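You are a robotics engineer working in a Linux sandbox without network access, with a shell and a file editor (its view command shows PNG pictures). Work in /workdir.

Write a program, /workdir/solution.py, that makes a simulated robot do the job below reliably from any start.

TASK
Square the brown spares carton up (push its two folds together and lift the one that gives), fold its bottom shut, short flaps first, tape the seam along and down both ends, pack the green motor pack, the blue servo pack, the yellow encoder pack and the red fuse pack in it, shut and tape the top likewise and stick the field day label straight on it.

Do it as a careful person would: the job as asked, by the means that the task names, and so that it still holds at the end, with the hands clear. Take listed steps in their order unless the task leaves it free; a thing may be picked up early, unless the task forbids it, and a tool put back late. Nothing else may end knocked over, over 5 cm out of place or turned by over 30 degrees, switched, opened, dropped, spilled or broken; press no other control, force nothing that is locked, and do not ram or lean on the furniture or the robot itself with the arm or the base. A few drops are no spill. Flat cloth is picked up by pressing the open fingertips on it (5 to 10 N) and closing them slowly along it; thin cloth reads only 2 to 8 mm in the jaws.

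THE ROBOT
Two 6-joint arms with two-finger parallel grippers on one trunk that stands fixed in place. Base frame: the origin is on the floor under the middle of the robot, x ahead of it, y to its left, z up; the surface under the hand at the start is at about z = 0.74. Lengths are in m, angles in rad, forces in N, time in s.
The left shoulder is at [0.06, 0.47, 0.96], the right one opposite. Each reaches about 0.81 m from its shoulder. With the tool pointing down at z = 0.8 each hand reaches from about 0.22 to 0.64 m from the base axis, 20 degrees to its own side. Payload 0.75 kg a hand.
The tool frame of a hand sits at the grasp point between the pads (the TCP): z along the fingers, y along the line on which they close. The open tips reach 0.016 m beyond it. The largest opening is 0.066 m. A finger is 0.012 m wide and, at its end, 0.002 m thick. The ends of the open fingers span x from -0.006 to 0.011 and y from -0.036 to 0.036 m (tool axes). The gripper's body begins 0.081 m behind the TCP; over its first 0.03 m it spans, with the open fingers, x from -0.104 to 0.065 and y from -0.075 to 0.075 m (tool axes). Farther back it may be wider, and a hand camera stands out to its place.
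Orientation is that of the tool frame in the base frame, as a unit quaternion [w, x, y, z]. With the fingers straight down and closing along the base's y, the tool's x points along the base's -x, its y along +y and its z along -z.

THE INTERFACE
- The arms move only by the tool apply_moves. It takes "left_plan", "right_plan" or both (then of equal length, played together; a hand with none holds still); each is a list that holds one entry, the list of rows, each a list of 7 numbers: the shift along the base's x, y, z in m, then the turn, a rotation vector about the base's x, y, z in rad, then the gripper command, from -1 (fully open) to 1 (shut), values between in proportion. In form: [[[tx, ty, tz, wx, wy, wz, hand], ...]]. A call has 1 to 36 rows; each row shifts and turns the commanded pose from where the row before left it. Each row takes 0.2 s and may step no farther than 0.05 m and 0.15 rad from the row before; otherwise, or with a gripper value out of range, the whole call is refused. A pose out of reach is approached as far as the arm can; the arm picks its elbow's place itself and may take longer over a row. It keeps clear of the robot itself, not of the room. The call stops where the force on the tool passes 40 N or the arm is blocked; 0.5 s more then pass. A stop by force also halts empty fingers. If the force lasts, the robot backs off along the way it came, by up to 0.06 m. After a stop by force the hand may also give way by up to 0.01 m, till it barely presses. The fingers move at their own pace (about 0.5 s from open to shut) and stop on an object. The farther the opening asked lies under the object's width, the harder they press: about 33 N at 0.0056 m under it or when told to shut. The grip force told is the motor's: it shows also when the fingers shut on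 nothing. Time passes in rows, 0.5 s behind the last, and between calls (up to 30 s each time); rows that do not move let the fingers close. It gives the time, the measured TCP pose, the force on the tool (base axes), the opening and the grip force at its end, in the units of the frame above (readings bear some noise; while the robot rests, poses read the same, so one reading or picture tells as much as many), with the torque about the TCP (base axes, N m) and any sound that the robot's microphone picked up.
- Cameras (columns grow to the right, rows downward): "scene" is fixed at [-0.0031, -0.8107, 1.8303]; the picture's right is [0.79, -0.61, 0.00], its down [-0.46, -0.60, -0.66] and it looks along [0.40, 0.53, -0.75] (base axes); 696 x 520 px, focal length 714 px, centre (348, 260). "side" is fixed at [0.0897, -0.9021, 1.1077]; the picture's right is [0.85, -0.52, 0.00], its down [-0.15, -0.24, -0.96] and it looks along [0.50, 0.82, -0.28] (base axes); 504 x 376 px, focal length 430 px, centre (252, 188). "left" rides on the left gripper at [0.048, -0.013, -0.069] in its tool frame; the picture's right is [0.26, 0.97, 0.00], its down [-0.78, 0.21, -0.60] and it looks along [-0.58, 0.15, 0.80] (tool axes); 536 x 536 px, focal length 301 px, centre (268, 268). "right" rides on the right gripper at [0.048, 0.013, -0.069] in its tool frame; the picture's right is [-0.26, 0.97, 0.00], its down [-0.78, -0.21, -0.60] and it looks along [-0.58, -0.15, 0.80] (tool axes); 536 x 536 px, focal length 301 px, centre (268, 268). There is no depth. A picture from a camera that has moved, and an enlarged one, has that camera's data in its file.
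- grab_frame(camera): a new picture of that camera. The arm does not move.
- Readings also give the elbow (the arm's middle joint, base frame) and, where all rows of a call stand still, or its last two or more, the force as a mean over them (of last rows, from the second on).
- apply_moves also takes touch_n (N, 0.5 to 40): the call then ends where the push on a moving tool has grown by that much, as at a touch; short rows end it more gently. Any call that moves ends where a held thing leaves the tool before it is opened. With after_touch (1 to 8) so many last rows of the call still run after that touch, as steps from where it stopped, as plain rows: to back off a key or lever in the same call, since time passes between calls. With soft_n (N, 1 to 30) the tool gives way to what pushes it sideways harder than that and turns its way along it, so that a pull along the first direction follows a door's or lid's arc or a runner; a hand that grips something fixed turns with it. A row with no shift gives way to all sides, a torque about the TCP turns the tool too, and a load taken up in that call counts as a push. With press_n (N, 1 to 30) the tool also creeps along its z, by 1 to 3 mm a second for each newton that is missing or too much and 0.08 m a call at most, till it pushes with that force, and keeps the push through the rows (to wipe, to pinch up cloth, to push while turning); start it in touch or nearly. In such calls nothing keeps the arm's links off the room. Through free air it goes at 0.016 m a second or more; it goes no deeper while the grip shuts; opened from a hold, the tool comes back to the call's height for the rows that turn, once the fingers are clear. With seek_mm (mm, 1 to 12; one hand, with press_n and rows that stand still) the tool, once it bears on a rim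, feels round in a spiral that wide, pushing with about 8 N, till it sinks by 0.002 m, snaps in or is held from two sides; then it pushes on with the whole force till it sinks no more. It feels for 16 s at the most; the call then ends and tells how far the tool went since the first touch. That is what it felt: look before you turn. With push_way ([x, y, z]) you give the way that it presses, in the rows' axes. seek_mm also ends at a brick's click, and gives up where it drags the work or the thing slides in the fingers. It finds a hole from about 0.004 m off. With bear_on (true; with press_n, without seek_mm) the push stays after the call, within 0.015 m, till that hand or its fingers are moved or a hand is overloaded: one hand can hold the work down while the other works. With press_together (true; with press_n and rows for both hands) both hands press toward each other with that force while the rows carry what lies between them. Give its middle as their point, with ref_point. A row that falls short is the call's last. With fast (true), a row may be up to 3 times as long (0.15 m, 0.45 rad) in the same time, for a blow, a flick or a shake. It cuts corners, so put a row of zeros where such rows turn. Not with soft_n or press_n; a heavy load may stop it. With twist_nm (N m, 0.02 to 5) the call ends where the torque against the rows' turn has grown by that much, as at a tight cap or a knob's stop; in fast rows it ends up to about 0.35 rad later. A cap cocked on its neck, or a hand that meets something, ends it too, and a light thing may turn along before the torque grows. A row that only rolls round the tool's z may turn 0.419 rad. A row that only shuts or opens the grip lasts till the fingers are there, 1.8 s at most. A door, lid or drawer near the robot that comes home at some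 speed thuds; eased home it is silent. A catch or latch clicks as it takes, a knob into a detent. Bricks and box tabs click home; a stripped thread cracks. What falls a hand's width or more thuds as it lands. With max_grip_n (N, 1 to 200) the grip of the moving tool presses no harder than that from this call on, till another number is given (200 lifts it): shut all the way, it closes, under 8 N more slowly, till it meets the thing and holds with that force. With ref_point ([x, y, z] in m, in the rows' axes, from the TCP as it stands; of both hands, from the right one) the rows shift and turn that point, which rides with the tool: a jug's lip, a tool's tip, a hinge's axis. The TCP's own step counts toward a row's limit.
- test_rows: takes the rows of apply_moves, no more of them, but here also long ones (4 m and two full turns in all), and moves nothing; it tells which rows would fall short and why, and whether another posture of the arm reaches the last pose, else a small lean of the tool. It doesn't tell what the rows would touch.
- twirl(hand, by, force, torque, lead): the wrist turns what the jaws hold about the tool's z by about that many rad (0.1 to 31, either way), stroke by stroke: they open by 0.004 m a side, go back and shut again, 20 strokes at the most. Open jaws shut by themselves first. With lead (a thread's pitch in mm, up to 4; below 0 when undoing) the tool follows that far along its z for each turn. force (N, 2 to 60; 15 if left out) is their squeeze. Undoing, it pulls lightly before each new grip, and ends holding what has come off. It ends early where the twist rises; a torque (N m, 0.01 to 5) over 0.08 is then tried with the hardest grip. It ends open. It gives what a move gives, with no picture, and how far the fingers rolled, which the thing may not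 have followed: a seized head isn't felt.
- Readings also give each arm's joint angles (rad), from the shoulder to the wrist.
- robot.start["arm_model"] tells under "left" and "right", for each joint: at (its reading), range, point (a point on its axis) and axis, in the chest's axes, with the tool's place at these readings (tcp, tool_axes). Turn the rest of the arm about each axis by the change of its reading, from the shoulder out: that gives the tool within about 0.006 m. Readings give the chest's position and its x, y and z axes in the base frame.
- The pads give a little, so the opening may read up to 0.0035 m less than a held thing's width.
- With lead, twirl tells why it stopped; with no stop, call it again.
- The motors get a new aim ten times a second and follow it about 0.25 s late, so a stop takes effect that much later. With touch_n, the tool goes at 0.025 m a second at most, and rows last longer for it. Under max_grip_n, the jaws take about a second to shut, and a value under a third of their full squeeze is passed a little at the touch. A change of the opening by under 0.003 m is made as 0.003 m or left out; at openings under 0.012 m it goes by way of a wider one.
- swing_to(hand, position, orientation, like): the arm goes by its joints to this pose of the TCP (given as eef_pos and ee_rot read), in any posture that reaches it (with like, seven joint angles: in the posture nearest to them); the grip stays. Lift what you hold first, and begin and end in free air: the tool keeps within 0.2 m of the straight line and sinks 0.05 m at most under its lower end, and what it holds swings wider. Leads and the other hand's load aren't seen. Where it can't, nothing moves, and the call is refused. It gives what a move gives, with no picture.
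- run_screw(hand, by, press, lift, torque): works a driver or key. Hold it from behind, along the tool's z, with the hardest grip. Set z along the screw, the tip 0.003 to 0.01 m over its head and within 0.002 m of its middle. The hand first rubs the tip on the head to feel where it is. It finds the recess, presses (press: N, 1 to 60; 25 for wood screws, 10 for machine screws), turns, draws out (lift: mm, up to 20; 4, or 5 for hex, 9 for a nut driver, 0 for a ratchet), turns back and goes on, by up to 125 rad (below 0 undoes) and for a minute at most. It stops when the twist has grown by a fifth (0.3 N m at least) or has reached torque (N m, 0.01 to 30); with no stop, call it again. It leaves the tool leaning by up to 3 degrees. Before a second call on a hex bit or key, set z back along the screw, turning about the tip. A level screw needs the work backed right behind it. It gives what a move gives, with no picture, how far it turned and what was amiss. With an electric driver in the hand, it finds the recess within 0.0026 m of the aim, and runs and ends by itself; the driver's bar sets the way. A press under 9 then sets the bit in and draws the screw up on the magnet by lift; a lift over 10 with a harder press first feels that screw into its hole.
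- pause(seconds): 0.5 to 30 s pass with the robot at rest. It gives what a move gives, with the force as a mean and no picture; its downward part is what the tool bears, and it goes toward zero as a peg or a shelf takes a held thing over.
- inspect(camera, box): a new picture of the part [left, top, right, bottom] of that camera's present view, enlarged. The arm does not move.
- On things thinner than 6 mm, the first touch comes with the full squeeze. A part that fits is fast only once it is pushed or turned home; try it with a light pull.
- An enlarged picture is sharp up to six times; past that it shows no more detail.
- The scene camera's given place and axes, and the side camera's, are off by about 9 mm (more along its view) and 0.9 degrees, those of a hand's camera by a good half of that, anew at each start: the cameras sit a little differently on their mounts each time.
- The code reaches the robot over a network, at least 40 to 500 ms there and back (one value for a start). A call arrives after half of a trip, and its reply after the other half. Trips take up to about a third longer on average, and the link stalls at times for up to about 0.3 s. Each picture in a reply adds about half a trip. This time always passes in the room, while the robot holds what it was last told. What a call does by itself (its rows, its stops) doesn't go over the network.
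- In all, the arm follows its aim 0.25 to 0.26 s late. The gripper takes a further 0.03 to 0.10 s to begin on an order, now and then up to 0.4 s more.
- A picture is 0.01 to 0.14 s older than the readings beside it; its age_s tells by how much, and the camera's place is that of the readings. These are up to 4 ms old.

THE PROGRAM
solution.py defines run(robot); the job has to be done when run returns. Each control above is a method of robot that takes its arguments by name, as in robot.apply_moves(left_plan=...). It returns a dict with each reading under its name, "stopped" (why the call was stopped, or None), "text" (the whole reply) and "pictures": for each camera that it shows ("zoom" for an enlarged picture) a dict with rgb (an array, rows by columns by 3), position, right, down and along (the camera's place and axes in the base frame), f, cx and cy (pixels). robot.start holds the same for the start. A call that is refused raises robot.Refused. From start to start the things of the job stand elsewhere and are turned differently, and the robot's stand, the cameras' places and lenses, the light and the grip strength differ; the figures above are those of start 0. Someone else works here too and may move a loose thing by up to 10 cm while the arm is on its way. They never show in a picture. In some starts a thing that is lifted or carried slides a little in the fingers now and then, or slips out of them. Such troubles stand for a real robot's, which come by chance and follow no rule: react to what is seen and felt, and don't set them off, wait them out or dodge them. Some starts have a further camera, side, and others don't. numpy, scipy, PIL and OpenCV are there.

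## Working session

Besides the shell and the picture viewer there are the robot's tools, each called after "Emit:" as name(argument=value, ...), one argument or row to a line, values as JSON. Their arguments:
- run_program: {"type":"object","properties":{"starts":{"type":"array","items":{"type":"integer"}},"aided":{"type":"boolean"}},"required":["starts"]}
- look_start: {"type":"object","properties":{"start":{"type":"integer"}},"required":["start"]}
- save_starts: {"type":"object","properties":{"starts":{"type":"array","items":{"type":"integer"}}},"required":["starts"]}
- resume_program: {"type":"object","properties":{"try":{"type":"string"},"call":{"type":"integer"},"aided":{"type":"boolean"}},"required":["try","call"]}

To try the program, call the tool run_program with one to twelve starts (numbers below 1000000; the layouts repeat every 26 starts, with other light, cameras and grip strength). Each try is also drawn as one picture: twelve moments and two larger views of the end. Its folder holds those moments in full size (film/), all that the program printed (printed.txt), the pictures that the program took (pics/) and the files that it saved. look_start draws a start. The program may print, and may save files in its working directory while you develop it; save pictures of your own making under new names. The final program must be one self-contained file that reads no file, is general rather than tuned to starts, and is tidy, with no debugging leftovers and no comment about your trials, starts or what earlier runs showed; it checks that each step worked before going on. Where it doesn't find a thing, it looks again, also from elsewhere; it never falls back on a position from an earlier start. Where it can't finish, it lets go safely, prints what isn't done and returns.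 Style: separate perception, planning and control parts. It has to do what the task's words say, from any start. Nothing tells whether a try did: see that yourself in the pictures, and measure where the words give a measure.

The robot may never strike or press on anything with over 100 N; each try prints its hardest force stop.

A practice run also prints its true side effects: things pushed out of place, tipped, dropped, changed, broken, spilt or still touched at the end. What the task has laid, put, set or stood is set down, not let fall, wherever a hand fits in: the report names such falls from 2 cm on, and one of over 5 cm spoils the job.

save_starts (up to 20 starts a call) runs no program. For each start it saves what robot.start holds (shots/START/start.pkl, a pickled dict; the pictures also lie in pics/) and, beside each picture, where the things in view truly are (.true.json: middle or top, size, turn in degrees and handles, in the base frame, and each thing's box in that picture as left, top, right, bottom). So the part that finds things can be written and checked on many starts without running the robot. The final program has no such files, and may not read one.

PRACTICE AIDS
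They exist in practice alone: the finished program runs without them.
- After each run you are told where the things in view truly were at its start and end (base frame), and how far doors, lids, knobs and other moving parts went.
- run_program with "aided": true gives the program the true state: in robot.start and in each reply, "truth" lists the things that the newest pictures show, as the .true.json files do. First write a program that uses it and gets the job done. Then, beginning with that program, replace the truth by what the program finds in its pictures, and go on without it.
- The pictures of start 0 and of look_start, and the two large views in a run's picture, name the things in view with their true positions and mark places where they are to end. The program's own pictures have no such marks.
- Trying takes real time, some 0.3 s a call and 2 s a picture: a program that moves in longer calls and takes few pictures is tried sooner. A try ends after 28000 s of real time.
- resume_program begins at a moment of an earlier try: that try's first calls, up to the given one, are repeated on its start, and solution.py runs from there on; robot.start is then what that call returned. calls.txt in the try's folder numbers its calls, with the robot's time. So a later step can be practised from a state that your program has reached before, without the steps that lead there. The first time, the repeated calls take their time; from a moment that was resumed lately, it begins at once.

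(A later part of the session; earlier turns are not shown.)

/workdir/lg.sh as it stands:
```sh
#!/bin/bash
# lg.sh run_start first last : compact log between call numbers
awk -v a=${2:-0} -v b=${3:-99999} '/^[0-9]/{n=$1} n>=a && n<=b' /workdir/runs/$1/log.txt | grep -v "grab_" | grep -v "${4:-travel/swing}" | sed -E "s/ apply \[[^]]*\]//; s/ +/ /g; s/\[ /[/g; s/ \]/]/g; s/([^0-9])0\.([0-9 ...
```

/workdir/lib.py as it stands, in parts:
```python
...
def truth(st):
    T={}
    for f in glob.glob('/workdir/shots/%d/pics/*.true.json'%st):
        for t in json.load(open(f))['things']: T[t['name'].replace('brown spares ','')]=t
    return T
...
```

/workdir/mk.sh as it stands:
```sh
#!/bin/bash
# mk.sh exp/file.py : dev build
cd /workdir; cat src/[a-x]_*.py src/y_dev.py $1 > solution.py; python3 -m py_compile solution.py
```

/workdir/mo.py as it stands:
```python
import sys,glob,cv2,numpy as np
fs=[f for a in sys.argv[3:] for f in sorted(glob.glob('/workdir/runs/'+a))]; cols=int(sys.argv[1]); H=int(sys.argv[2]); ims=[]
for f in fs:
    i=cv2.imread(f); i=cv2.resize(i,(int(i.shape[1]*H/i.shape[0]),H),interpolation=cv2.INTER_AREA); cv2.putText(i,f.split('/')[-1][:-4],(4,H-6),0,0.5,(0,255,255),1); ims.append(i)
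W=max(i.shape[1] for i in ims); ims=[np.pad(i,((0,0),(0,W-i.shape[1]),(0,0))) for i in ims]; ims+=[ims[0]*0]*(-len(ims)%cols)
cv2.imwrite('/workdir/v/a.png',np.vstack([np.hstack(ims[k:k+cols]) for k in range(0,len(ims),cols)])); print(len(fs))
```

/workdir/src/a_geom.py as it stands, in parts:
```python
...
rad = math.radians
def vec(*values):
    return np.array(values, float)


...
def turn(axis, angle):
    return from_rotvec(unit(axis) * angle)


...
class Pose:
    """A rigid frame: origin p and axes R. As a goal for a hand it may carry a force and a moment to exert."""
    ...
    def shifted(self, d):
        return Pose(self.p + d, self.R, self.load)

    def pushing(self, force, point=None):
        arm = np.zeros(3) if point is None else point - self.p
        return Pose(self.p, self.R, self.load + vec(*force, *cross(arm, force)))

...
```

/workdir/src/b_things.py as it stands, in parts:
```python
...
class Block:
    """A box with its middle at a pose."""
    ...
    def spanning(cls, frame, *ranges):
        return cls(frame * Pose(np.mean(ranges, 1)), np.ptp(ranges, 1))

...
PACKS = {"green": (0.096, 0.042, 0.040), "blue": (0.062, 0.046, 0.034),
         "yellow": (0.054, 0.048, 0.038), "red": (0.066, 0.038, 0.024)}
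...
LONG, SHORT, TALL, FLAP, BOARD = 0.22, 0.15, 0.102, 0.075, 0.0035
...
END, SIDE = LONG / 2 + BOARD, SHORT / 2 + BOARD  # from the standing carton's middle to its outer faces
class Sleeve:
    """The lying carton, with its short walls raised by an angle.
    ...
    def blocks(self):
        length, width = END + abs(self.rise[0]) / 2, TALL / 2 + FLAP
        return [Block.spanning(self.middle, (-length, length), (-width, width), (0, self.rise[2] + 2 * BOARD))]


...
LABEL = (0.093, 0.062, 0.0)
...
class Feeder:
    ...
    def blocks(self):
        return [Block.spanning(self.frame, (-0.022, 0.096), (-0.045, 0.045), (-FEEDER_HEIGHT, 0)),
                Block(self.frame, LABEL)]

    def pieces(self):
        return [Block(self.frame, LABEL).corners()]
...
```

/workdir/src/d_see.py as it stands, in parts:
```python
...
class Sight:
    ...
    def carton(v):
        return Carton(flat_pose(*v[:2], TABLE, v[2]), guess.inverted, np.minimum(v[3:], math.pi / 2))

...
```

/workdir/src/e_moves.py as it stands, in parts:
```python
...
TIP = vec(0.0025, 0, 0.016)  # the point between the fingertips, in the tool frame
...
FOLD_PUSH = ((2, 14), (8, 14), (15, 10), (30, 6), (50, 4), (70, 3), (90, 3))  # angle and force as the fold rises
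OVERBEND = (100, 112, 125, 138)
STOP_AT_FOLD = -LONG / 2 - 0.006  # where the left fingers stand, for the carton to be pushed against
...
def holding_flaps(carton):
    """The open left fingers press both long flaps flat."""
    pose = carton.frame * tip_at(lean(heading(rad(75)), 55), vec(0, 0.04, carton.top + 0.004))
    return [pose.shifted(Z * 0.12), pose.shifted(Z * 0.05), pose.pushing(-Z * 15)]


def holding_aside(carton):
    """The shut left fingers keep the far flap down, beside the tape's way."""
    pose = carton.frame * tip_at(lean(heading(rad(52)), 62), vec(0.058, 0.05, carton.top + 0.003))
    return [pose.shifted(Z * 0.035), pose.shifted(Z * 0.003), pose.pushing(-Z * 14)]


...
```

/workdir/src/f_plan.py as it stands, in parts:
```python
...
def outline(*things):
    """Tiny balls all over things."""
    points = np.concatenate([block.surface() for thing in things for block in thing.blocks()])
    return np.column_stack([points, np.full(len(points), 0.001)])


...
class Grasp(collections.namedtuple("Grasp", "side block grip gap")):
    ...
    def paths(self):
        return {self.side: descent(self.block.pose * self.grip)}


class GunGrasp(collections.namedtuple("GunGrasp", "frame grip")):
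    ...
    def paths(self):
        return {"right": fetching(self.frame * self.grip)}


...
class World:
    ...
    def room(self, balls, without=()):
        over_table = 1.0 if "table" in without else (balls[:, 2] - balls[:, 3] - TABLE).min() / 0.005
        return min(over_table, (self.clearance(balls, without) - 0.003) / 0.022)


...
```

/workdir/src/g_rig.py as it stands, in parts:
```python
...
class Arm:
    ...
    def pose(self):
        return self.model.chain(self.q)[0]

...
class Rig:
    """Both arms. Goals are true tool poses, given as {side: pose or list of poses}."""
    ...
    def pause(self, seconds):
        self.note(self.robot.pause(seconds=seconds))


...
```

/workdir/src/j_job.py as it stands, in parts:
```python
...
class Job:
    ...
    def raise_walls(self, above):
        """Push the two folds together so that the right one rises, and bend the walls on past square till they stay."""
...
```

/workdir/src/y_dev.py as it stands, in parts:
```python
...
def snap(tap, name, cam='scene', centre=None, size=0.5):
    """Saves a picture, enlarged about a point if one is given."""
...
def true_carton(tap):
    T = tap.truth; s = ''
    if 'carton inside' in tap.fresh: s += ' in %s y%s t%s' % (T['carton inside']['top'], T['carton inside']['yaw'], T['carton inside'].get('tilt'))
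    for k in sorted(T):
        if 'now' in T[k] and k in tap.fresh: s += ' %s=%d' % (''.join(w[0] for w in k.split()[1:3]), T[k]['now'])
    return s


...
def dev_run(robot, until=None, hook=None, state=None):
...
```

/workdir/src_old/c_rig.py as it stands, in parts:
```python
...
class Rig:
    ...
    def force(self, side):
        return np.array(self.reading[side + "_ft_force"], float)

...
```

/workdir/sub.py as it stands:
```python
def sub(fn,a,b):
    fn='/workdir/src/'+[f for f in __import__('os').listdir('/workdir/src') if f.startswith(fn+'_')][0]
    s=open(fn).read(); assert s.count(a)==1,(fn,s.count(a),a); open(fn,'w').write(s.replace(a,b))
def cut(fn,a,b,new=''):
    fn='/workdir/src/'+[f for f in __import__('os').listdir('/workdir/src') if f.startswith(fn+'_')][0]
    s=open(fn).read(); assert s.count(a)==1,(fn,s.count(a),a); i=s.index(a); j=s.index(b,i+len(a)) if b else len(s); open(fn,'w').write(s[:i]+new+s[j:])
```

```bash
cd /workdir; sed -n 140,330p src/f_plan.py
```

```text
    def margins(self, move, without=(), held=None):
        for side, path in move.paths.items():
            yield self.models[side].rate(path)[0]
        for side, path in move.paths.items():
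            yield self.world.room(self.balls(side, along(path), move.gap, held), without)
            aims = [pose.shifted(GIVE * pose.load[:3]) for pose in path]
            yield distance_from(STAND, self.balls(side, aims, move.gap)) / 0.025

    def route(self, side, here, goal, gap, held, others):
        """Joint angles to pass through on a clear way to a goal; others are the balls of the other arm."""
        model = self.models[side]

        def retreats(q):
            """Postures higher up and nearer the shoulder, each as a list of one stop; and the empty list."""
            pose = model.chain(q)[0]
            rise, inward = max(SAFE_LEVEL - pose.p[2], 0), unit((model.shoulder - pose.p) * (1, 1, 0))
            tracks = [model.follow(along([pose, pose.shifted(up * Z + back * inward)]), q)
                      for up, back in ((rise / 2, 0.02), (rise, 0.04), (rise + 0.08, 0.08), (rise, 0.18))]
            return [[]] + [[tuple(track[-1])] for track in tracks
                           if track is not None and model.room(track) > 0.05 and (track[:, 4] * q[4]).min() > 0]

        @functools.cache
        def clearance(a, b):
            track = np.concatenate([np.linspace(c, d, 2 + int(np.abs(d - c).max() / 0.08))
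                                    for c, d in itertools.pairwise(model.stops(a, b))])
            balls = self.balls(side, [model.chain(q)[0] for q in track], gap, held)
            return min(self.world.clearance(balls), apart(balls, others) - 0.01, (balls[:, 2] - balls[:, 3]).min() - TABLE)

        here, goal, home = tuple(here), tuple(goal), tuple(model.solve(self.home(side))[0])
        ends = min(clearance(here, here), clearance(goal, goal))
        floor, ample = min(0.0, ends - 0.006), min(0.03, ends - 0.002)
        ways = [[here] + up + aside + over + [goal] for up in retreats(here) for aside in ([], [home]) for over in retreats(goal)]
        way = choose([(0.02 * len(way) + 0.02 * np.abs(np.diff(way, axis=0)).max(1).sum(), way) for way in ways],
                     lambda way: ((clearance(*leg) - floor) / (ample - floor) for leg in zip(way, way[1:])),
                     "move the %s hand" % side)
        return np.array(way[1:])

    def home(self, side):
        return Pose((0.33, SIGN[side] * 0.36, SAFE_LEVEL), lean(vec(-1, SIGN[side] * 0.4, 0), 10))

    def watch(self, side, target, distance, around=0):
        """A move to where a hand's camera sees a target well, from the side of its shoulder or so far round from that."""
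        toward = bearing(self.models[side].shoulder - target) + rad(around)
        options = [(0.01 * abs(slant - 35) + 0.004 * abs(aside) + 2 * more,
                    Move({side: [watching(target, heading(toward + rad(aside)), distance + more, slant)]}, MAX_GAP))
                   for slant in (15, 25, 35, 45, 55) for aside in (-30, 0, 30) for more in (0, 0.06, 0.15)]

        def margins(move):
            yield from self.margins(move)
            yield (self.world.clearance(self.balls(side, move.paths[side], MAX_GAP)) - 0.02) / 0.03

        return choose(options, margins, "look with the %s hand" % side)

    # ---- the flat carton

    def drag(self, start, goal):
        """The move that takes the flat carton to a goal: by the right hand alone where it needn't turn."""
        def paths(side, spots):
            shoulder = self.models[side].shoulder
            for spot in (vec(x, y, 0) for x, y in spots):
                ends = [start.middle(spot), goal.middle(spot)]
                reach = max(norm((end - shoulder)[:2]) for end in ends)
                if reach < 0.66 and min(end[0] for end in ends) > self.world.edge + 0.02:
                    path = dragging(start, goal, spot, shoulder, float(np.interp(reach, (0.57, 0.63), (5, 16))))
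                    yield spot, functools.cache(lambda path=path: min(
                        self.margins(Move({side: path}, 0.03), ("carton", *PACKS)))), path

        if abs(wrap(goal.frame.yaw - start.frame.yaw)) < rad(4):
            options = [(norm(spot), ([margin], {"right": path}))
                       for spot, margin, path in paths("right", itertools.product((-0.06, 0, 0.06), repeat=2))]
        else:
            spots = list(itertools.product((-0.165, -0.11, 0, 0.11, 0.165), (-0.105, 0, 0.105)))
            options = [(3 * (0.4 - norm(a - b)), ([left_margin, right_margin], {"left": left, "right": right}))
                       for (a, left_margin, left), (b, right_margin, right)
                       in itertools.product(paths("left", spots), paths("right", spots))
                       if norm(a - b) > 0.24 and min(l.p[1] - r.p[1] for l, r in zip(left, right)) > 0.1]
        return Move(choose(options, lambda option: (margin() for margin in option[0]), "drag the carton")[1], 0.03)

    def sliding_room(self, start, goal):
        balls = swept(outline(Sleeve.flat(0, 0, 0)) - (0, 0, TABLE, 0), along([start.middle, goal.middle], 0.02, 0.1))
        return self.world.room(balls, ("carton", "table", *PACKS))

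    def squaring_margins(self, frame):
        yield (frame.p[0] - self.world.edge - 0.075) / 0.03
        yield from self.margins(Move(squaring(frame), 0), ("carton", "table", *PACKS))
        leaning = Sleeve(frame * Pose(-0.02 * X), rad(135))
        yield self.world.room(outline(Sleeve(frame), leaning), ("carton", "table", *PACKS))

    def squaring_place(self, flat):
        options = [(1.5 * effort(flat.middle, place), Sleeve.flat(*place.p[:2], place.yaw))
                   for place in places((0.34, 0.5, 0.02), (-0.32, -0.14, 0.02), (-100, -60, 5))]
        straight = [(cost - 0.1, Sleeve.flat(*option.middle.p[:2], flat.frame.yaw)) for cost, option in options
                    if abs(wrap(option.frame.yaw - flat.frame.yaw)) < rad(2.5)]
        return choose([(-0.3, flat)] + straight + options, lambda option: self.squaring_margins(option.frame),
                      "square the carton")

    def way(self, flat, goal):
        """The places through which the flat carton is dragged to a goal, turning it a part of the way at a time."""
        if goal is flat:
            return [flat]
        angle = wrap(goal.frame.yaw - flat.frame.yaw)
        turns = math.ceil((abs(angle) - rad(4)) / rad(35))
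        spots = [tuple(place.p[:2]) for place in places((0.32, 0.5, 0.02), (-0.32, -0.12, 0.02), (0, 0, 1))]
        first, last = (0, *flat.middle.p[:2]), (turns, *goal.middle.p[:2])

        @functools.cache
        def at(stop):
            lying = Sleeve.flat(*stop[1:], flat.frame.yaw + angle * stop[0] / max(turns, 1))
            return lying, min(1.0, (stop[1] - self.world.edge - 0.07) / 0.03, self.sliding_room(lying, lying))

        queue, reached = [(0.0, [first])], set()
        while queue:
            cost, stops = heapq.heappop(queue)
            stop = stops[-1]
            if stop in reached:
                continue
            if len(stops) > 1:
                (before, had), (lying, has) = at(stops[-2]), at(stop)
                if self.sliding_room(before, lying) < min(had, has, 0.3) - 0.1 or not self.can(self.drag, before, lying):
                    continue
            if stop == last:
                return [at(stop)[0] for stop in stops]
            reached.add(stop)
            onward = [(stop[0] + 1, *spot) for spot in spots + [last[1:]] if math.dist(spot, stop[1:]) < 0.07]
            for step in [last] if stop[0] == turns else onward + [(0, *spot) for spot in spots if stop == first]:
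                if step == last or at(step)[1] > 0.1:
                    heapq.heappush(queue, (cost + 0.25 - 0.1 * at(step)[1] + math.dist(step[1:], stop[1:]), stops + [step]))
        raise Trouble("there is no room to turn the flat carton")

    @staticmethod
    def can(plan, *arguments):
        try:
            plan(*arguments)
        except Trouble:
            return False
        return True

    # ---- the carton between both hands

    def carry(self, start, goal, rolls, without=()):
        """Both hands' move between two axes of the carton, with one of these rolls; and its margin."""
        def margins(paths):
            return self.margins(Move(paths, 0.045), ("carton", *without))

        def best(roll):
            paths = {side: choose([(0.005 * abs(aside), carrying(side, start, goal, first + aside, roll))
                                   for first in (0, 180) for aside in (0, 20, -20, 40, -40)],
                                  lambda path: margins({side: path}), "carry the carton") for side in SIDES}
            return Move(paths, 0.045), min(margins(paths))

        return choose([(0.0, best(roll)) for roll in rolls if self.can(best, roll)], lambda option: option[1:],
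                      "carry the carton")

    def on_flaps(self, bending, carton):
        """Both hands' move on two flaps."""
        return Move({side: choose([(0.03 * abs(more), bending(carton, side, more)) for more in (0, 2, 4, -7, -14)],
                                  lambda path: [2 * self.models[side].rate(path)[0]], "fold a flap") for side in SIDES},
                    0.02 if bending is folding_short else 0)

    def work_moves(self, carton):
        """All that the hands do at the standing carton: the moves, each with what is held in it."""
        yield Move({"left": holding_flaps(carton) + holding_aside(carton)}, MAX_GAP), None
        for grip in (gun_grip(), sagged(gun_grip(), 1.3)):
            yield Move({"right": sum(taping(carton, grip), [])}, 0.02), swept(outline(Gun(Pose())), [grip.inv()])
        yield self.on_flaps(folding_short, carton), None
        yield self.on_flaps(folding_long, carton.folded(0, 0, *[0 if carton.inverted else -60] * 2)), None
        if not carton.inverted:
            yield self.on_flaps(spreading, carton), None
            for name, size in PACKS.items():
                yield Move({"right": descent(stowed(carton, name, PACKS)[0] * pack_grip(size), 0.2)}, MAX_GAP), None

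    def work_margins(self, frame):
        cartons = [Carton(frame, inverted, (0, 0, 0, 0)) for inverted in (True, False)]
        yield (cartons[1].pieces()[0][:, 0].min() - self.world.edge + 0.04) / 0.04
        yield self.world.room(outline(cartons[1].folded(0, 0, -108, -108)), ("carton", "table", *PACKS))
        try:
            for move, held in itertools.chain(*map(self.work_moves, cartons)):
                yield from self.margins(move, ("carton", "gun", *PACKS), held)
            yield self.carry(*map(clamp_axis, cartons), (180, -180), PACKS)[1] + 0.1
        except Trouble:
            yield -1.0

    def work_place(self):
        usual = flat_pose(0.42, -0.18, TABLE, rad(30))
        return choose([(effort(usual, place), place) for place in places((0.34, 0.48, 0.01), (-0.24, -0.12, 0.02),
                                                                        (10, 40, 5))],
                      self.work_margins, "work on the carton")

    def traffic(self, way, work):
        """Low balls that cover what the carton and the hands sweep through in the whole job."""
```

```bash
cd /workdir; ./lg.sh 062_start8 204 226 | cut -c1-200; cat > exp/r.py <<'E'
def hook(job,tap):
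    go=Rig.go; rig=job.rig
    def where(tag):
        snap(tap,tag,'scene',job.carton.frame((0,0,0.08)),0.6); T=tap.truth['carton inside']
        print(tag,tap.n,true_carton(tap),'r',rig['right'].pose(TIP),rig['right'].force.round())
    def go2(self,paths,*a):
        who=traceback.extract_stack()[-2].name
        if who=='raise_walls' and isinstance(paths.get('right'),list) and len(paths)==1 and len(paths['right'])==4:
            where('90')
            for p in paths['right']: go(self,{'right':p},*a); where('ob')
            return
        go(self,paths,*a)
    Rig.go=go2
    job.raise_walls(0); where('free'); rig.pause(10); where('later')
    return True
def run(robot): dev_run(robot, hook=hook, state='062_start8:208')
E
./mk.sh exp/r.py
```

```text
# find_sleeve sleeve(.339 -.141 -88.0) 2 .1s TRUE in [.293, -.141, .818] y-87.0 tNone bb=0 bt=0 bw=178 fb=0 ft=0 lb=0 lt=0 lw=2 rb=0
210 386s begin/travel/set_jaws |l p[.337 .003 .851] e[0 1 -1] f[0 1 1] g0
212 390s begin/travel/set_jaws |r p[.353 -.433 .851] e[2 -1 -1] f[0 0 1] g0
216 394s attempt/square/raise_walls |l p[.337 .003 .769] e[1 2 1] f[-1 3 2] g0 |r p[.352 -.433 .768] e[0 -1 1] f[-1 0 2] g0
217 395s attempt/square/raise_walls |l p[.338 .004 .754] e[2 2 1] f[-5 7 10] g0 |r p[.352 -.433 .753] e[0 -1 1] f[-6 0 17] g0
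218 396s attempt/square/raise_walls |l p[.337 .003 .756] e[1 1 -1] f[0 0 -3] g0
219 398s square/raise_walls/reach |l p[.336 -.014 .76] e[-1 0 2] f[-2 4 1] g0 |r p[.35 -.425 .76] e[-2 1 0] f[3 0 -3] g0
220 399s raise_walls/reach/settle |l p[.337 -.014 .757] e[0 0 0] f[-2 4 1] g0 |r p[.353 -.427 .76] e[2 -2 0] f[0 0 -3] g0
221 400s raise_walls/reach/settle |r p[.349 -.423 .759] e[-2 2 -1] f[0 0 1] g0
222 401s attempt/square/raise_walls |l p[.337 -.014 .754] e[0 0 0] f[0 2 10] g0
223 409s attempt/square/raise_walls |l p[.344 -.01 .754] e[7 5 0] f[0 3 12] g0 |r p[.347 -.254 .91] e[1 2 2] f[-2 -3 3] g0
224 411s attempt/square/raise_walls |r p[.347 -.255 .91] e[2 1 2] f[2 -1 21] g0
225 414s attempt/square/raise_walls |l p[.332 .129 .895] e[0 -1 1] f[3 -2 -2] g0
226 417s attempt/square/raise_walls |r p[.355 -.159 .868] e[14 -14 10] f[-8 -20 30] g0
```

Emit:
resume_program(
  try="062_start8",
  call=208,
  aided=true,
)

```text
start 8: the program ran to its end; ended at 450 s after 31 calls; force stops 0; side effects: sp carton right bottom is still touched; picture: runs/070_start8/film.png
truly, at the start (base frame, m): brown spares carton middle [0.383, -0.287, 0.742], turned -7.0 degrees; green motor pack middle [0.329, 0.038, 0.76], turned -167.0 degrees; brown spares carton inside top [0.377, -0.331, 0.818], turned -7.0 degrees; blue servo pack middle [0.58, -0.101, 0.757], turned 53.0 degrees; yellow encoder pack middle [0.421, -0.121, 0.759], turned 109.0 degrees; red fuse pack middle [0.402, 0.117, 0.752], turned 161.0 degrees; field day label middle [0.501, 0.013, 0.815], turned -90.0 degrees; brown spares carton left bottom flap middle [0.337, -0.367, 0.748], turned to 0.0 degrees (shut 90.0, open 0.0); brown spares carton front bottom flap middle [0.371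, -0.375, 0.742], turned to 0.0 degrees (shut 90.0, open 0.0); brown spares carton left wall middle [0.348, -0.282, 0.748], turned to 2.0 degrees (shut 90.0, open 0.0); brown spares carton back bottom flap middle [0.52, -0.394, 0.751], turned to 0.0 degrees (shut 90.0, open 0.0); brown spares carton back wall middle [0.532, -0.306, 0.751], turned to 178.0 degrees (shut 90.0, open 0.0); brown spares carton left top flap middle [0.359, -0.198, 0.748], turned to 0.0 degrees (shut 90.0, open 0.0); brown spares carton right bottom flap middle [0.555, -0.395, 0.744], turned to -0.0 degrees (shut 90.0, open 0.0); brown spares carton front top flap middle [0.394, -0.199, 0.742], turned to 0.0 degrees (shut 90.0, open 0.0); red tape gun middle [0.433, -0.629, 0.769], turned 15.0 degrees
truly, at the end (base frame, m): brown spares carton middle [0.32, -0.132, 0.742], turned -105.0 degrees; green motor pack middle [0.419, 0.342, 0.76], turned -19.0 degrees; brown spares carton inside top [0.277, -0.121, 0.818], turned -105.0 degrees; blue servo pack middle [0.556, 0.387, 0.757], turned 171.0 degrees; yellow encoder pack middle [0.296, 0.302, 0.759], turned 100.0 degrees; red fuse pack middle [0.395, 0.244, 0.752], turned -42.0 degrees; field day label middle [0.501, 0.013, 0.815], turned -90.0 degrees; brown spares carton left bottom flap middle [0.269, 0.006, 0.818], turned to 0.1 degrees (shut 90.0, open 0.0); brown spares carton back top flap middle [0.41, -0.139, 0.9], turned to -7.9 degrees (shut 90.0, open 0.0); brown spares carton left wall middle [0.351, -0.016, 0.818], turned to 96.1 degrees (shut 90.0, open 0.0); brown spares carton back wall middle [0.324, -0.116, 0.895], turned to 83.9 degrees (shut 90.0, open 0.0); brown spares carton right top flap middle [0.376,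 -0.254, 0.818], turned to -0.1 degrees (shut 90.0, open 0.0); brown spares carton right wall middle [0.294, -0.232, 0.818], turned to 96.1 degrees (shut 90.0, open 0.0); brown spares carton back bottom flap middle [0.239, -0.094, 0.894], turned to 0.4 degrees (shut 90.0, open 0.0); brown spares carton left top flap middle [0.43, -0.046, 0.819], turned to 12.6 degrees (shut 90.0, open 0.0); brown spares carton right bottom flap middle [0.212, -0.209, 0.818], turned to 1.5 degrees (shut 90.0, open 0.0)
truly, parts that move: brown spares carton left bottom flap turns from 90 (shut) to 0 (open) degrees: 0 at the start, 0 to 0.1 on the way, 0.1 at the end; brown spares carton front bottom flap turns from 90 (shut) to 0 (open) degrees: 0 at the start, 0 to 0.1 on the way, 0.1 at the end; brown spares carton left wall turns from 90 (shut) to 0 (open) degrees: 2 at the start, 2 to 135.1 on the way, 96.1 at the end; brown spares carton back bottom flap turns from 90 (shut) to 0 (open) degrees: 0 at the start, 0 to 0.4 on the way, 0.4 at the end; brown spares carton back wall turns from 90 (shut) to 0 (open) degrees: 178 at the start, 45 to 178 on the way, 83.9 at the end; brown spares carton left top flap turns from 90 (shut) to 0 (open) degrees: 0 at the start, 0 to 13.6 on the way, 12.6 at the end; brown spares carton right bottom flap turns from 90 (shut) to 0 (open) degrees: -0 at the start, -0.3 to 1.5 on the way, 1.5 at the end; brown spares carton front top flap turns from 90 (shut) to 0 (open) degrees: 0 at the start, 0 to 0.1 on the way, 0.1 at the end
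90 226  in [0.299, -0.131, 0.818] y-88.0 tNone bb=0 bt=0 bw=92 lb=0 lt=3 lw=87 rb=0 rt=0 rw=87 r [ 0.344 -0.25   0.895] [ 1. -2. 23.]
ob 228  in [0.3, -0.131, 0.818] y-88.0 tNone bb=0 bt=0 bw=81 lb=0 lt=13 lw=98 rb=0 rt=0 rw=98 r [ 0.343 -0.222  0.894] [-1. -3. 16.]
ob 230  in [0.295, -0.152, 0.818] y-94.0 tNone bb=0 bt=-2 bw=59 ft=0 lb=0 lw=120 rb=0 rt=0 rw=120 r [ 0.336 -0.193  0.876] [-2. -0.  6.]
ob 232  in [0.278, -0.15, 0.819] y-100.0 tNone bb=0 bt=-5 bw=45 ft=0 lb=0 lw=135 rb=0 rt=0 rw=135 r [ 0.335 -0.169  0.857] [-4. -8.  8.]
ob 234  in [0.276, -0.127, 0.818] y-103.0 tNone bb=0 bt=-17 bw=45 ft=0 lb=0 lw=135 rb=0 rt=0 rw=135 r [ 0.356 -0.154  0.854] [ -6. -20.  30.]
free 237  in [0.277, -0.121, 0.818] y-105.0 tNone bb=0 bt=-7 bw=83 lb=0 lt=12 lw=96 rb=1 rt=0 rw=96 r [ 0.344 -0.257  0.973] [ 0.  0. -2.]
later 239  in [0.277, -0.121, 0.818] y-105.0 tNone bb=0 bt=-7 bw=83 lb=0 lt=12 lw=96 rb=1 rt=0 rw=96 r [ 0.344 -0.257  0.976] [ 1.  1. -1.]
```

```bash
cd /workdir; python3 mo.py 3 420 "070_start8/s_*.png"
```

```text
7
```

View /workdir/v/a.png

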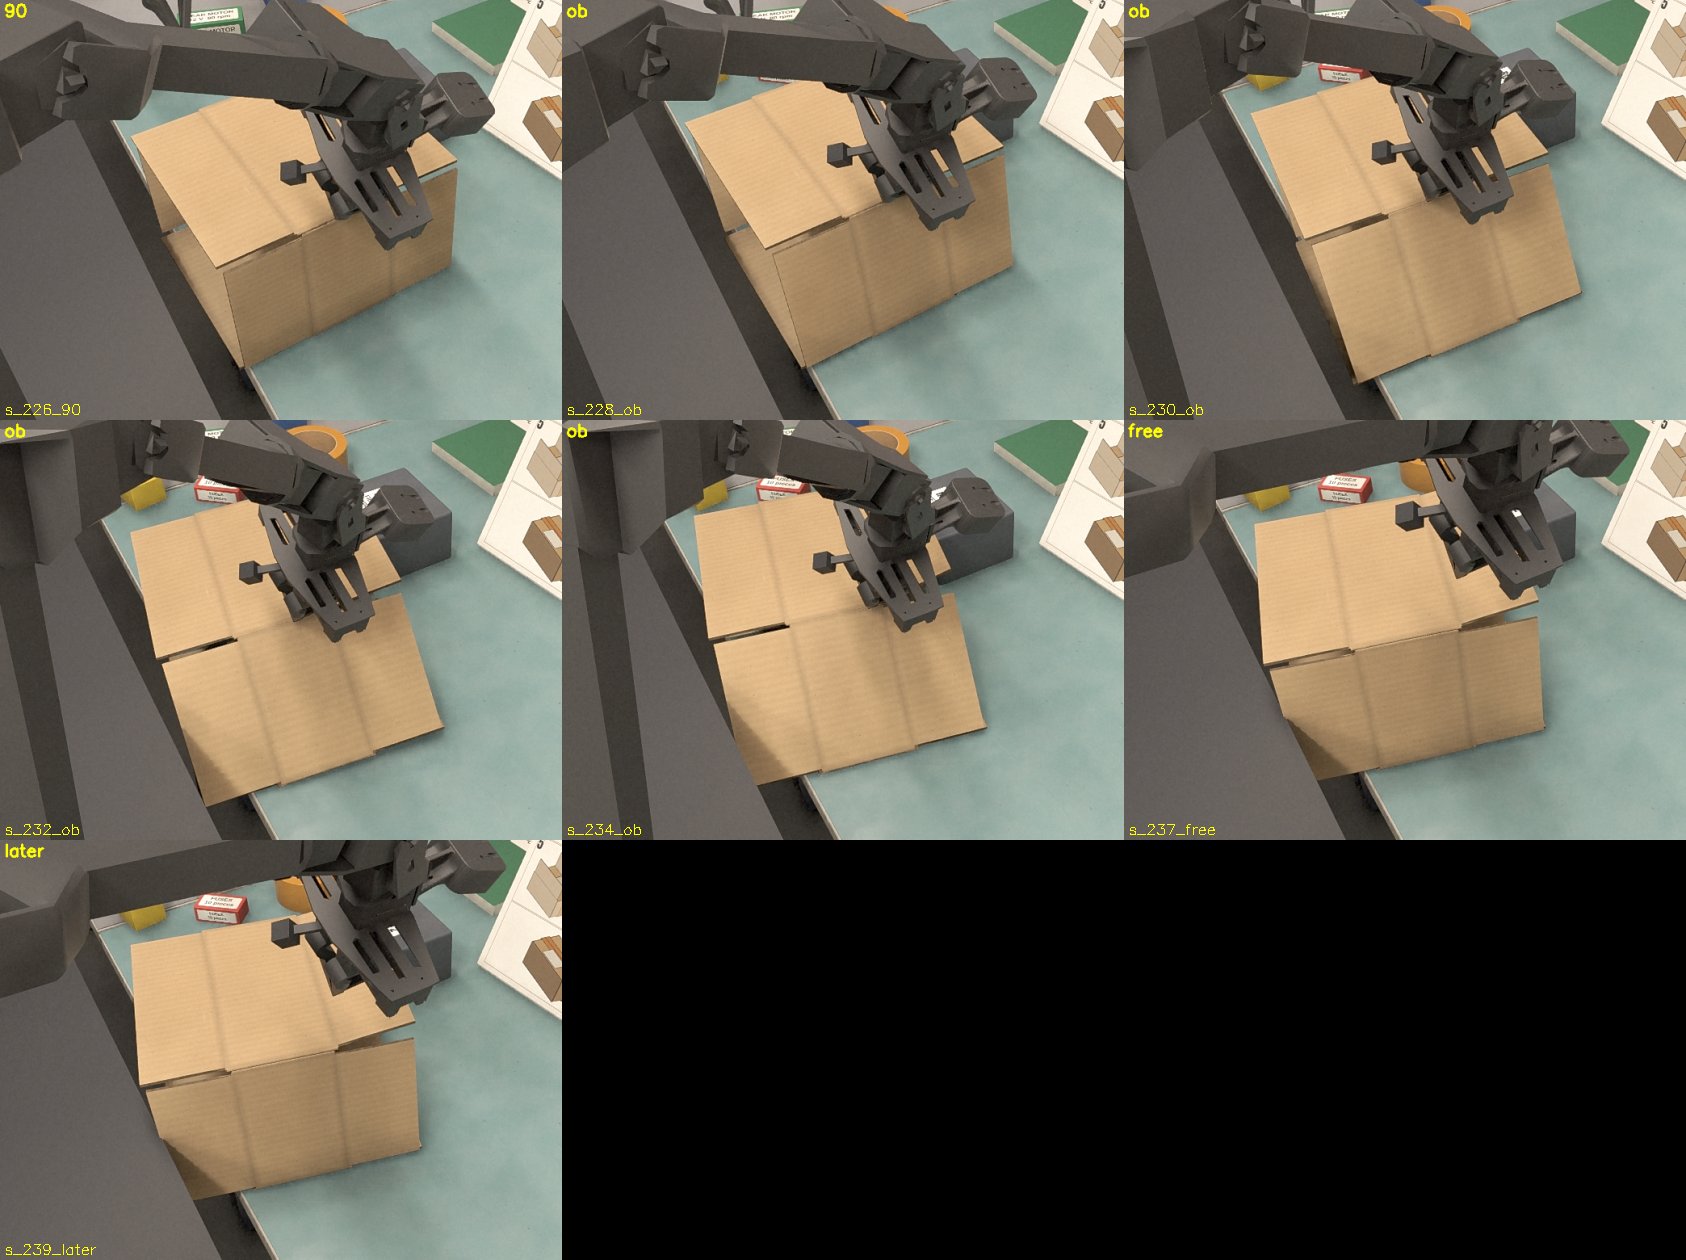

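```bash
cd /workdir; python3 - <<'E'
from sub import *
sub('b','''        length, width = END + abs(self.rise[0]) / 2, TALL / 2 + FLAP
        return [Block.spanning(self.middle, (-length, length), (-width, width), (0, self.rise[2] + 2 * BOARD))]
''','''        across = (-TALL / 2 - FLAP, TALL / 2 + FLAP)
        return ([Block.spanning(self.frame * Pose(k * self.rise), (-END, END), across, (0, 2 * BOARD)) for k in (0, 1)]
                + [Block.spanning(self.frame * Pose((x, 0, BOARD), turn(Y, -self.angle)), (0, SHORT), across, (-BOARD, BOARD))
                   for x in (-LONG / 2, LONG / 2)])
''')
sub('b','''                Block(self.frame, LABEL)]

    def pieces''','''                Block.spanning(self.frame, (-LABEL[0] / 2, 0), (-LABEL[1] / 2, LABEL[1] / 2), (-0.035, 0))]

    def pieces''')
sub('f','''        leaning = Sleeve(frame * Pose(-0.02 * X), rad(135))
        yield self.world.room(outline(Sleeve(frame), leaning), ("carton", "table", *PACKS))''','''        leaning = [Sleeve(frame * Pose(-0.01 * X), rad(angle)) for angle in (90, 112, 135)]
        yield self.world.room(outline(Sleeve(frame), *leaning), ("carton", "table", *PACKS))''')
sub('e','OVERBEND = (100, 112, 125, 138)','OVERBEND = (100, 112, 125, 134)')
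sub('e','vec(0, 0.04, carton.top + 0.004))\n    return [pose.shifted(Z * 0.12), pose.shifted(Z * 0.05), pose.pushing(-Z * 15)]','vec(0, 0.04, carton.top + 0.005))\n    return [pose.shifted(Z * 0.12), pose.shifted(Z * 0.05), pose.pushing(-Z * 12)]')
sub('e','vec(0.058, 0.05, carton.top + 0.003))\n    return [pose.shifted(Z * 0.035), pose.shifted(Z * 0.003), pose.pushing(-Z * 14)]','vec(0.05, 0.05, carton.top + 0.005))\n    return [pose.shifted(Z * 0.035), pose.shifted(Z * 0.003), pose.pushing(-Z * 9)]')
E
grep -n "\.blocks()" src/[c-j]*.py; sed -n 330,460p src/f_plan.py; cat dry.sh; sed -n 1,200p dry.py | head -120
```

```text
src/f_plan.py:20:    points = np.concatenate([block.surface() for thing in things for block in thing.blocks()])
src/f_plan.py:115:                  for block in thing.blocks()]
src/h_hands.py:114:        known = [block for thing in things.values() for block in thing.blocks()]
        """Low balls that cover what the carton and the hands sweep through in the whole job."""
        lying = way[-1]
        upright = Carton(work, False, np.radians((0, 0, -108, -108)))
        moves = [(self.drag(a, b), None) for a, b in zip(way, way[1:])] + [(Move(squaring(lying.frame), 0), None)]
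        moves += [*self.work_moves(Carton(work, True, (0, 0, 0, 0))), *self.work_moves(upright.folded(0, 0, 0, 0))]
        for axis in [clamp_axis(upright)] + [clamp_axis(Sleeve(lying.frame * Pose(x * X), rad(90))) for x in (0, -0.04)]:
            moves.append((Move({side: [fork(side, axis, roll, 0.03) for roll in (0, 180)] for side in SIDES}, 0.045), None))
        balls = np.concatenate(
            [self.balls(side, along(path), move.gap, held) for move, held in moves for side, path in move.paths.items()]
            + [swept(outline(Sleeve.flat(0, 0, 0)) - (0, 0, TABLE, 0), along([flat.middle for flat in way], 0.02, 0.1)),
               outline(upright, *(Sleeve(lying.frame * Pose(x * X), rad(135)) for x in (0, -0.04)))])
        return balls[balls[:, 2] - balls[:, 3] < TABLE + 0.07]

    # ---- the packs

    @staticmethod
    def grasps(side, block, stowing=False):
        """A hand's ways to take a pack, with their costs; one that it is to put into the carton it has to hold straight."""
        leans = itertools.product((8, 0, 16), [(0, 0)]) if stowing else itertools.product(
            (8, 0, 16, 24, 32, 40), ((0, 0), (9, 0), (-9, 0), (17, 0), (-17, 0), (0, 14), (0, -14)))
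        for (tilt, (sideways, askew)), spun, play in itertools.product(leans, map(block.spun, range(4)), (0.026, 0.018, 0.011)):
            width = spun.size[1] + 0.006 * bool(askew)
            if width < (min(block.size[:2]) + 0.001 if stowing else 0.056):
                gripped = Block(spun.pose * flat_pose(0, 0, 0, rad(askew)), spun.size)
                yield (0.012 * abs(tilt - 8) + 0.03 * abs(sideways) + 0.02 * abs(askew)
                       + 20 * (0.026 - play + width - min(block.size[:2])),
                       Grasp(side, gripped, pack_grip(spun.size, tilt, sideways), min(width + play, MAX_GAP)))

    def grasp(self, name, side, block, stowing=False):
        return choose(self.grasps(side, block, stowing), lambda grasp: self.margins(grasp, (name,)), "take the %s pack" % name)

    def first_to_move(self, names):
        """Which of these packs is best moved first, and by which hand. The right one has to hand it over."""
        options = [(cost + 0.25 * (side == "right") - 0.1 * grasp.block.pose.p[1], (name, grasp)) for name in names
                   for side in SIDES for cost, grasp in self.grasps(side, self.world.things[name])]
        name, grasp = choose(options, lambda option: self.margins(option[1], option[:1]), "take a pack out of the way")
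        return name, grasp.side

    def spot(self, name, grasp, suits, costs):
        """Where a grasped pack is best put down: a free place that suits."""
        shoulder = self.models[grasp.side].shoulder

        def margins(block):
            yield (block.corners()[:, 0].min() - self.world.edge) / 0.02
            yield (self.world.clearance(outline(block), (name,)) - 0.01) / 0.035
            yield from suits(block)
            yield from self.margins(grasp._replace(block=block), (name,))

        return choose([(costs(place.p) + 0.002 * abs(aside),
                        standing_on(TABLE, grasp.block.size, *place.p[:2], bearing(shoulder - place.p) + rad(aside)))
                       for place in places((0.28, 0.58, 0.02), (-0.12, 0.46, 0.02), (0, 0, 1))
                       for aside in (0, 45, -45, 90, -90)], margins, "put the %s pack down" % name)

    def handing_over(self, name, grasp):
        """Where a grasped pack is put down for the other hand to take it."""
        taker = OTHER[grasp.side]

        def suits(block):
            yield (0.64 - norm((block.pose.p - self.models[taker].shoulder)[:2])) / 0.04
            yield max(min(self.margins(Grasp(taker, spun, pack_grip(spun.size), MAX_GAP), (name,)))
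                      for spun in map(block.spun, range(4)) if spun.size[1] <= spun.size[0])

        return self.spot(name, grasp, suits, lambda point: norm(point[:2] - (0.36, 0.02)))

    def in_the_way(self, name, traffic, work):
        """Whether a pack lies in the traffic, or will be out of reach once the carton stands at its work place."""
        block, later = self.world.things[name], self.with_carton(Carton(work, False, np.radians((0, 0, -60, -60))))
        return distance_from(block, traffic) < 0.01 or not (self.can(later.grasp, name, "left", block)
                                                            or self.can(later.grasp, name, "right", block, True))

    def parking(self, name, grasp, traffic):
        """Where the left hand puts a grasped pack to have it out of the traffic."""
        return self.spot(name, grasp, lambda spot: [(distance_from(spot, traffic) - 0.018) / 0.02],
                         lambda point: 1.5 * norm((point - grasp.block.pose.p)[:2]))

    # ---- the gun

    def gun_grasp(self):
        """A grasp of the gun with which the carton can be taped. The jaws set right a gun that lies a little askew."""
        frame, carton = self.world.things["gun"].frame, self.world.things["carton"]

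        def margins(grasp):
            yield from self.margins(grasp, ("gun",))
            for times in (0, 1.3):
                yield self.models["right"].rate(sum(taping(carton, sagged(grasp.grip, times)), []))[0]

        return choose([(0.01 * (31 - tilt) + 0.025 * abs(askew),
                        GunGrasp(frame.turned(turn(Z, rad(askew)), frame(gun_grip().p)), gun_grip(tilt)))
                       for tilt in (31, 27, 23, 19) for askew in (0, 7, -7, 14, -14)], margins, "take the tape gun")

    def gun_return(self, frame, grip):
        """The move that lays the gun down where it was, or nearly so."""
        return choose([(0.03 * abs(askew), GunGrasp(frame.turned(turn(Z, rad(askew))), grip)) for askew in (0, 8, -8, 16, -16)],
                      lambda move: self.margins(move, ("gun", "table")), "lay the tape gun down")

    # ---- the label

    def labelling(self):
        """The best way to take the label and stick it on, and its margin."""
        carton, label = self.world.things["carton"], self.world.things["feeder"].frame

        def margins(way):
            dabs = dabbing(way.place, 0.031, way.tilt) + dabbing(way.place, -0.033, way.tilt)
            yield from self.margins(way, ("feeder",))
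            yield from self.margins(Move({way.side: laying(way.place, way.flip, way.skew)}, 0.01), ("carton",))
            yield from self.margins(Move({OTHER[way.side]: dabs}, 0.03), ("carton",))

        places = {side: carton.frame * flat_pose(-0.032, 0, carton.top, -SIGN[side] * math.pi / 2) for side in SIDES}
        way = choose([(0.02 * abs(skew) + 0.005 * (tilt - 25), Labelling(side, label, flip, skew, places[side], tilt))
                      for side in SIDES for flip in (1, -1) for skew in (0, 15, -15, 30, -30) for tilt in (25, 40, 55)],
                     margins, "take the label and stick it on")
        return way, min(margins(way)) - 0.02 * abs(way.skew)

    def labelling_place(self):
        """Where the shut carton has to stand for the label to be taken and stuck on."""
        carton = self.world.things["carton"]

        def margins(moved):
            if moved is not carton:
                yield (moved.pieces()[0][:, 0].min() - self.world.edge + 0.01) / 0.03
                frames = along([carton.frame, moved.frame])
                yield self.world.room(outline(*map(carton.moved, frames)), ("carton", "table")) + 0.2
            planner = self.with_carton(moved)
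            yield planner.labelling()[1] if self.can(planner.labelling) else -1.0
            if moved is not carton:
                move = clamp_axis(carton), clamp_axis(moved), (0,)
                yield self.carry(*move)[1] if self.can(self.carry, *move) else -1.0

        return choose([(-0.5, carton)] + [(effort(carton.frame, place), carton.moved(place)) for place in
                                          places((0.33, 0.45, 0.03), (-0.34, 0.18, 0.04), (-15, 45, 15))],
                      margins, "take the label and stick it on")
cd /workdir; export OMP_NUM_THREADS=1 OPENBLAS_NUM_THREADS=1; python3 dry2.py ${1:-0 2 3 5 8 9} > /tmp/a.txt 2>&1 & python3 dry2.py ${2:-11 12 13 17 20 24} > /tmp/b.txt 2>&1; wait; cat /tmp/a.txt /tmp/b.txt | cut -c1-260
"""dry.py START|RUNDIR:CALL : runs solution.py against a kinematics-only stand-in."""
import sys,os,pickle,json,glob,runpy,io,contextlib,traceback
import numpy as np
from scipy.spatial.transform import Rotation
G=runpy.run_path('/workdir/solution.py')
class Fake:
    class Refused(Exception): pass
    def __init__(s,arg):
        if ':' in arg:
            d,n=arg.split(':'); d=glob.glob('/workdir/runs/%s*'%d)[0]; st=int(d.split('start')[1].split('_')[0])%26
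            s.start=pickle.load(open('/workdir/shots/%d/start.pkl'%st,'rb')); T={}
            for l in open(d+'/recs.jsonl'):
                r=json.loads(l)
                if r['n']>int(n): break
                s.start.update(r['read'])
                for t in r['truth'] or []: T[t['name']]=t
        else:
            st=int(arg); s.start=pickle.load(open('/workdir/shots/%d/start.pkl'%st,'rb')); T={}
            for f in glob.glob('/workdir/shots/%d/pics/*.true.json'%st):
                for t in json.load(open(f))['things']: T[t['name']]=t
        s.start['truth']=list(T.values()); s.start['dry']=True; s.r=dict(s.start)
        s.m={h:G['ArmModel'](s.start['arm_model'][h],np.array(s.start['chest position'])) for h in ('left','right')}
    def _set(s,h,P,q):
        x,y,z,w=Rotation.from_matrix(P.R).as_quat(); s.r[h+'_eef_pos']=list(P.p); s.r[h+'_ee_rot']=[w,x,y,z]
        s.r[h+'_joint angles']=list(np.insert(q,2,0))
    def apply_moves(s,**k):
        s.r=dict(s.r)
        for h in s.m:
            if h+'_plan' not in k: continue
            w,x,y,z=s.r[h+'_ee_rot']; P=G['Pose'](s.r[h+'_eef_pos'],Rotation.from_quat([x,y,z,w]).as_matrix())
            q=np.delete(s.r[h+'_joint angles'],2)
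            for row in k[h+'_plan'][0]:
                assert np.linalg.norm(row[:3])<=0.05 and np.linalg.norm(row[3:6])<=0.15,row
                P=G['Pose'](P.p+row[:3],G['from_rotvec'](row[3:6])@P.R); q2=s.m[h].follow([P],q)[0]
                if np.abs(q2-q).max()>0.5: print('!! jump',h,q.round(2),q2.round(2),file=sys.stderr)
                q=q2; s.r[h+'_finger_gap']=(1-row[6])*0.033
            s._set(h,P,q)
        s.r['time_s']+=0.5+0.2*len(next(v for a,v in k.items() if a.endswith('_plan'))[0])
        return s.r
    def swing_to(s,hand,position,orientation,like=None):
        s.r=dict(s.r); w,x,y,z=orientation; s._set(hand,G['Pose'](position,Rotation.from_quat([x,y,z,w]).as_matrix()),np.delete(like,2)); return s.r
    def pause(s,**k): return s.r
    def grab_frame(s,camera): return {'pictures':{camera:s.start['pictures'][camera]},'stopped':None}
    def inspect(s,camera,box): return {'pictures':{'zoom':s.start['pictures'][camera]},'stopped':None}
os.makedirs('/tmp/dry',exist_ok=True); os.chdir('/tmp/dry')
f=Fake(sys.argv[1]); buf=io.StringIO()
try:
    with contextlib.redirect_stdout(buf if len(sys.argv)<3 else sys.stdout): G['run'](f)
    print('dry ok, t=%.0f'%f.r['time_s'])
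except Exception:
    print(buf.getvalue()[-400:]); print(''.join(l for l in traceback.format_exc().splitlines(True) if not l.strip().startswith(('~','^')))[-1200:])
```

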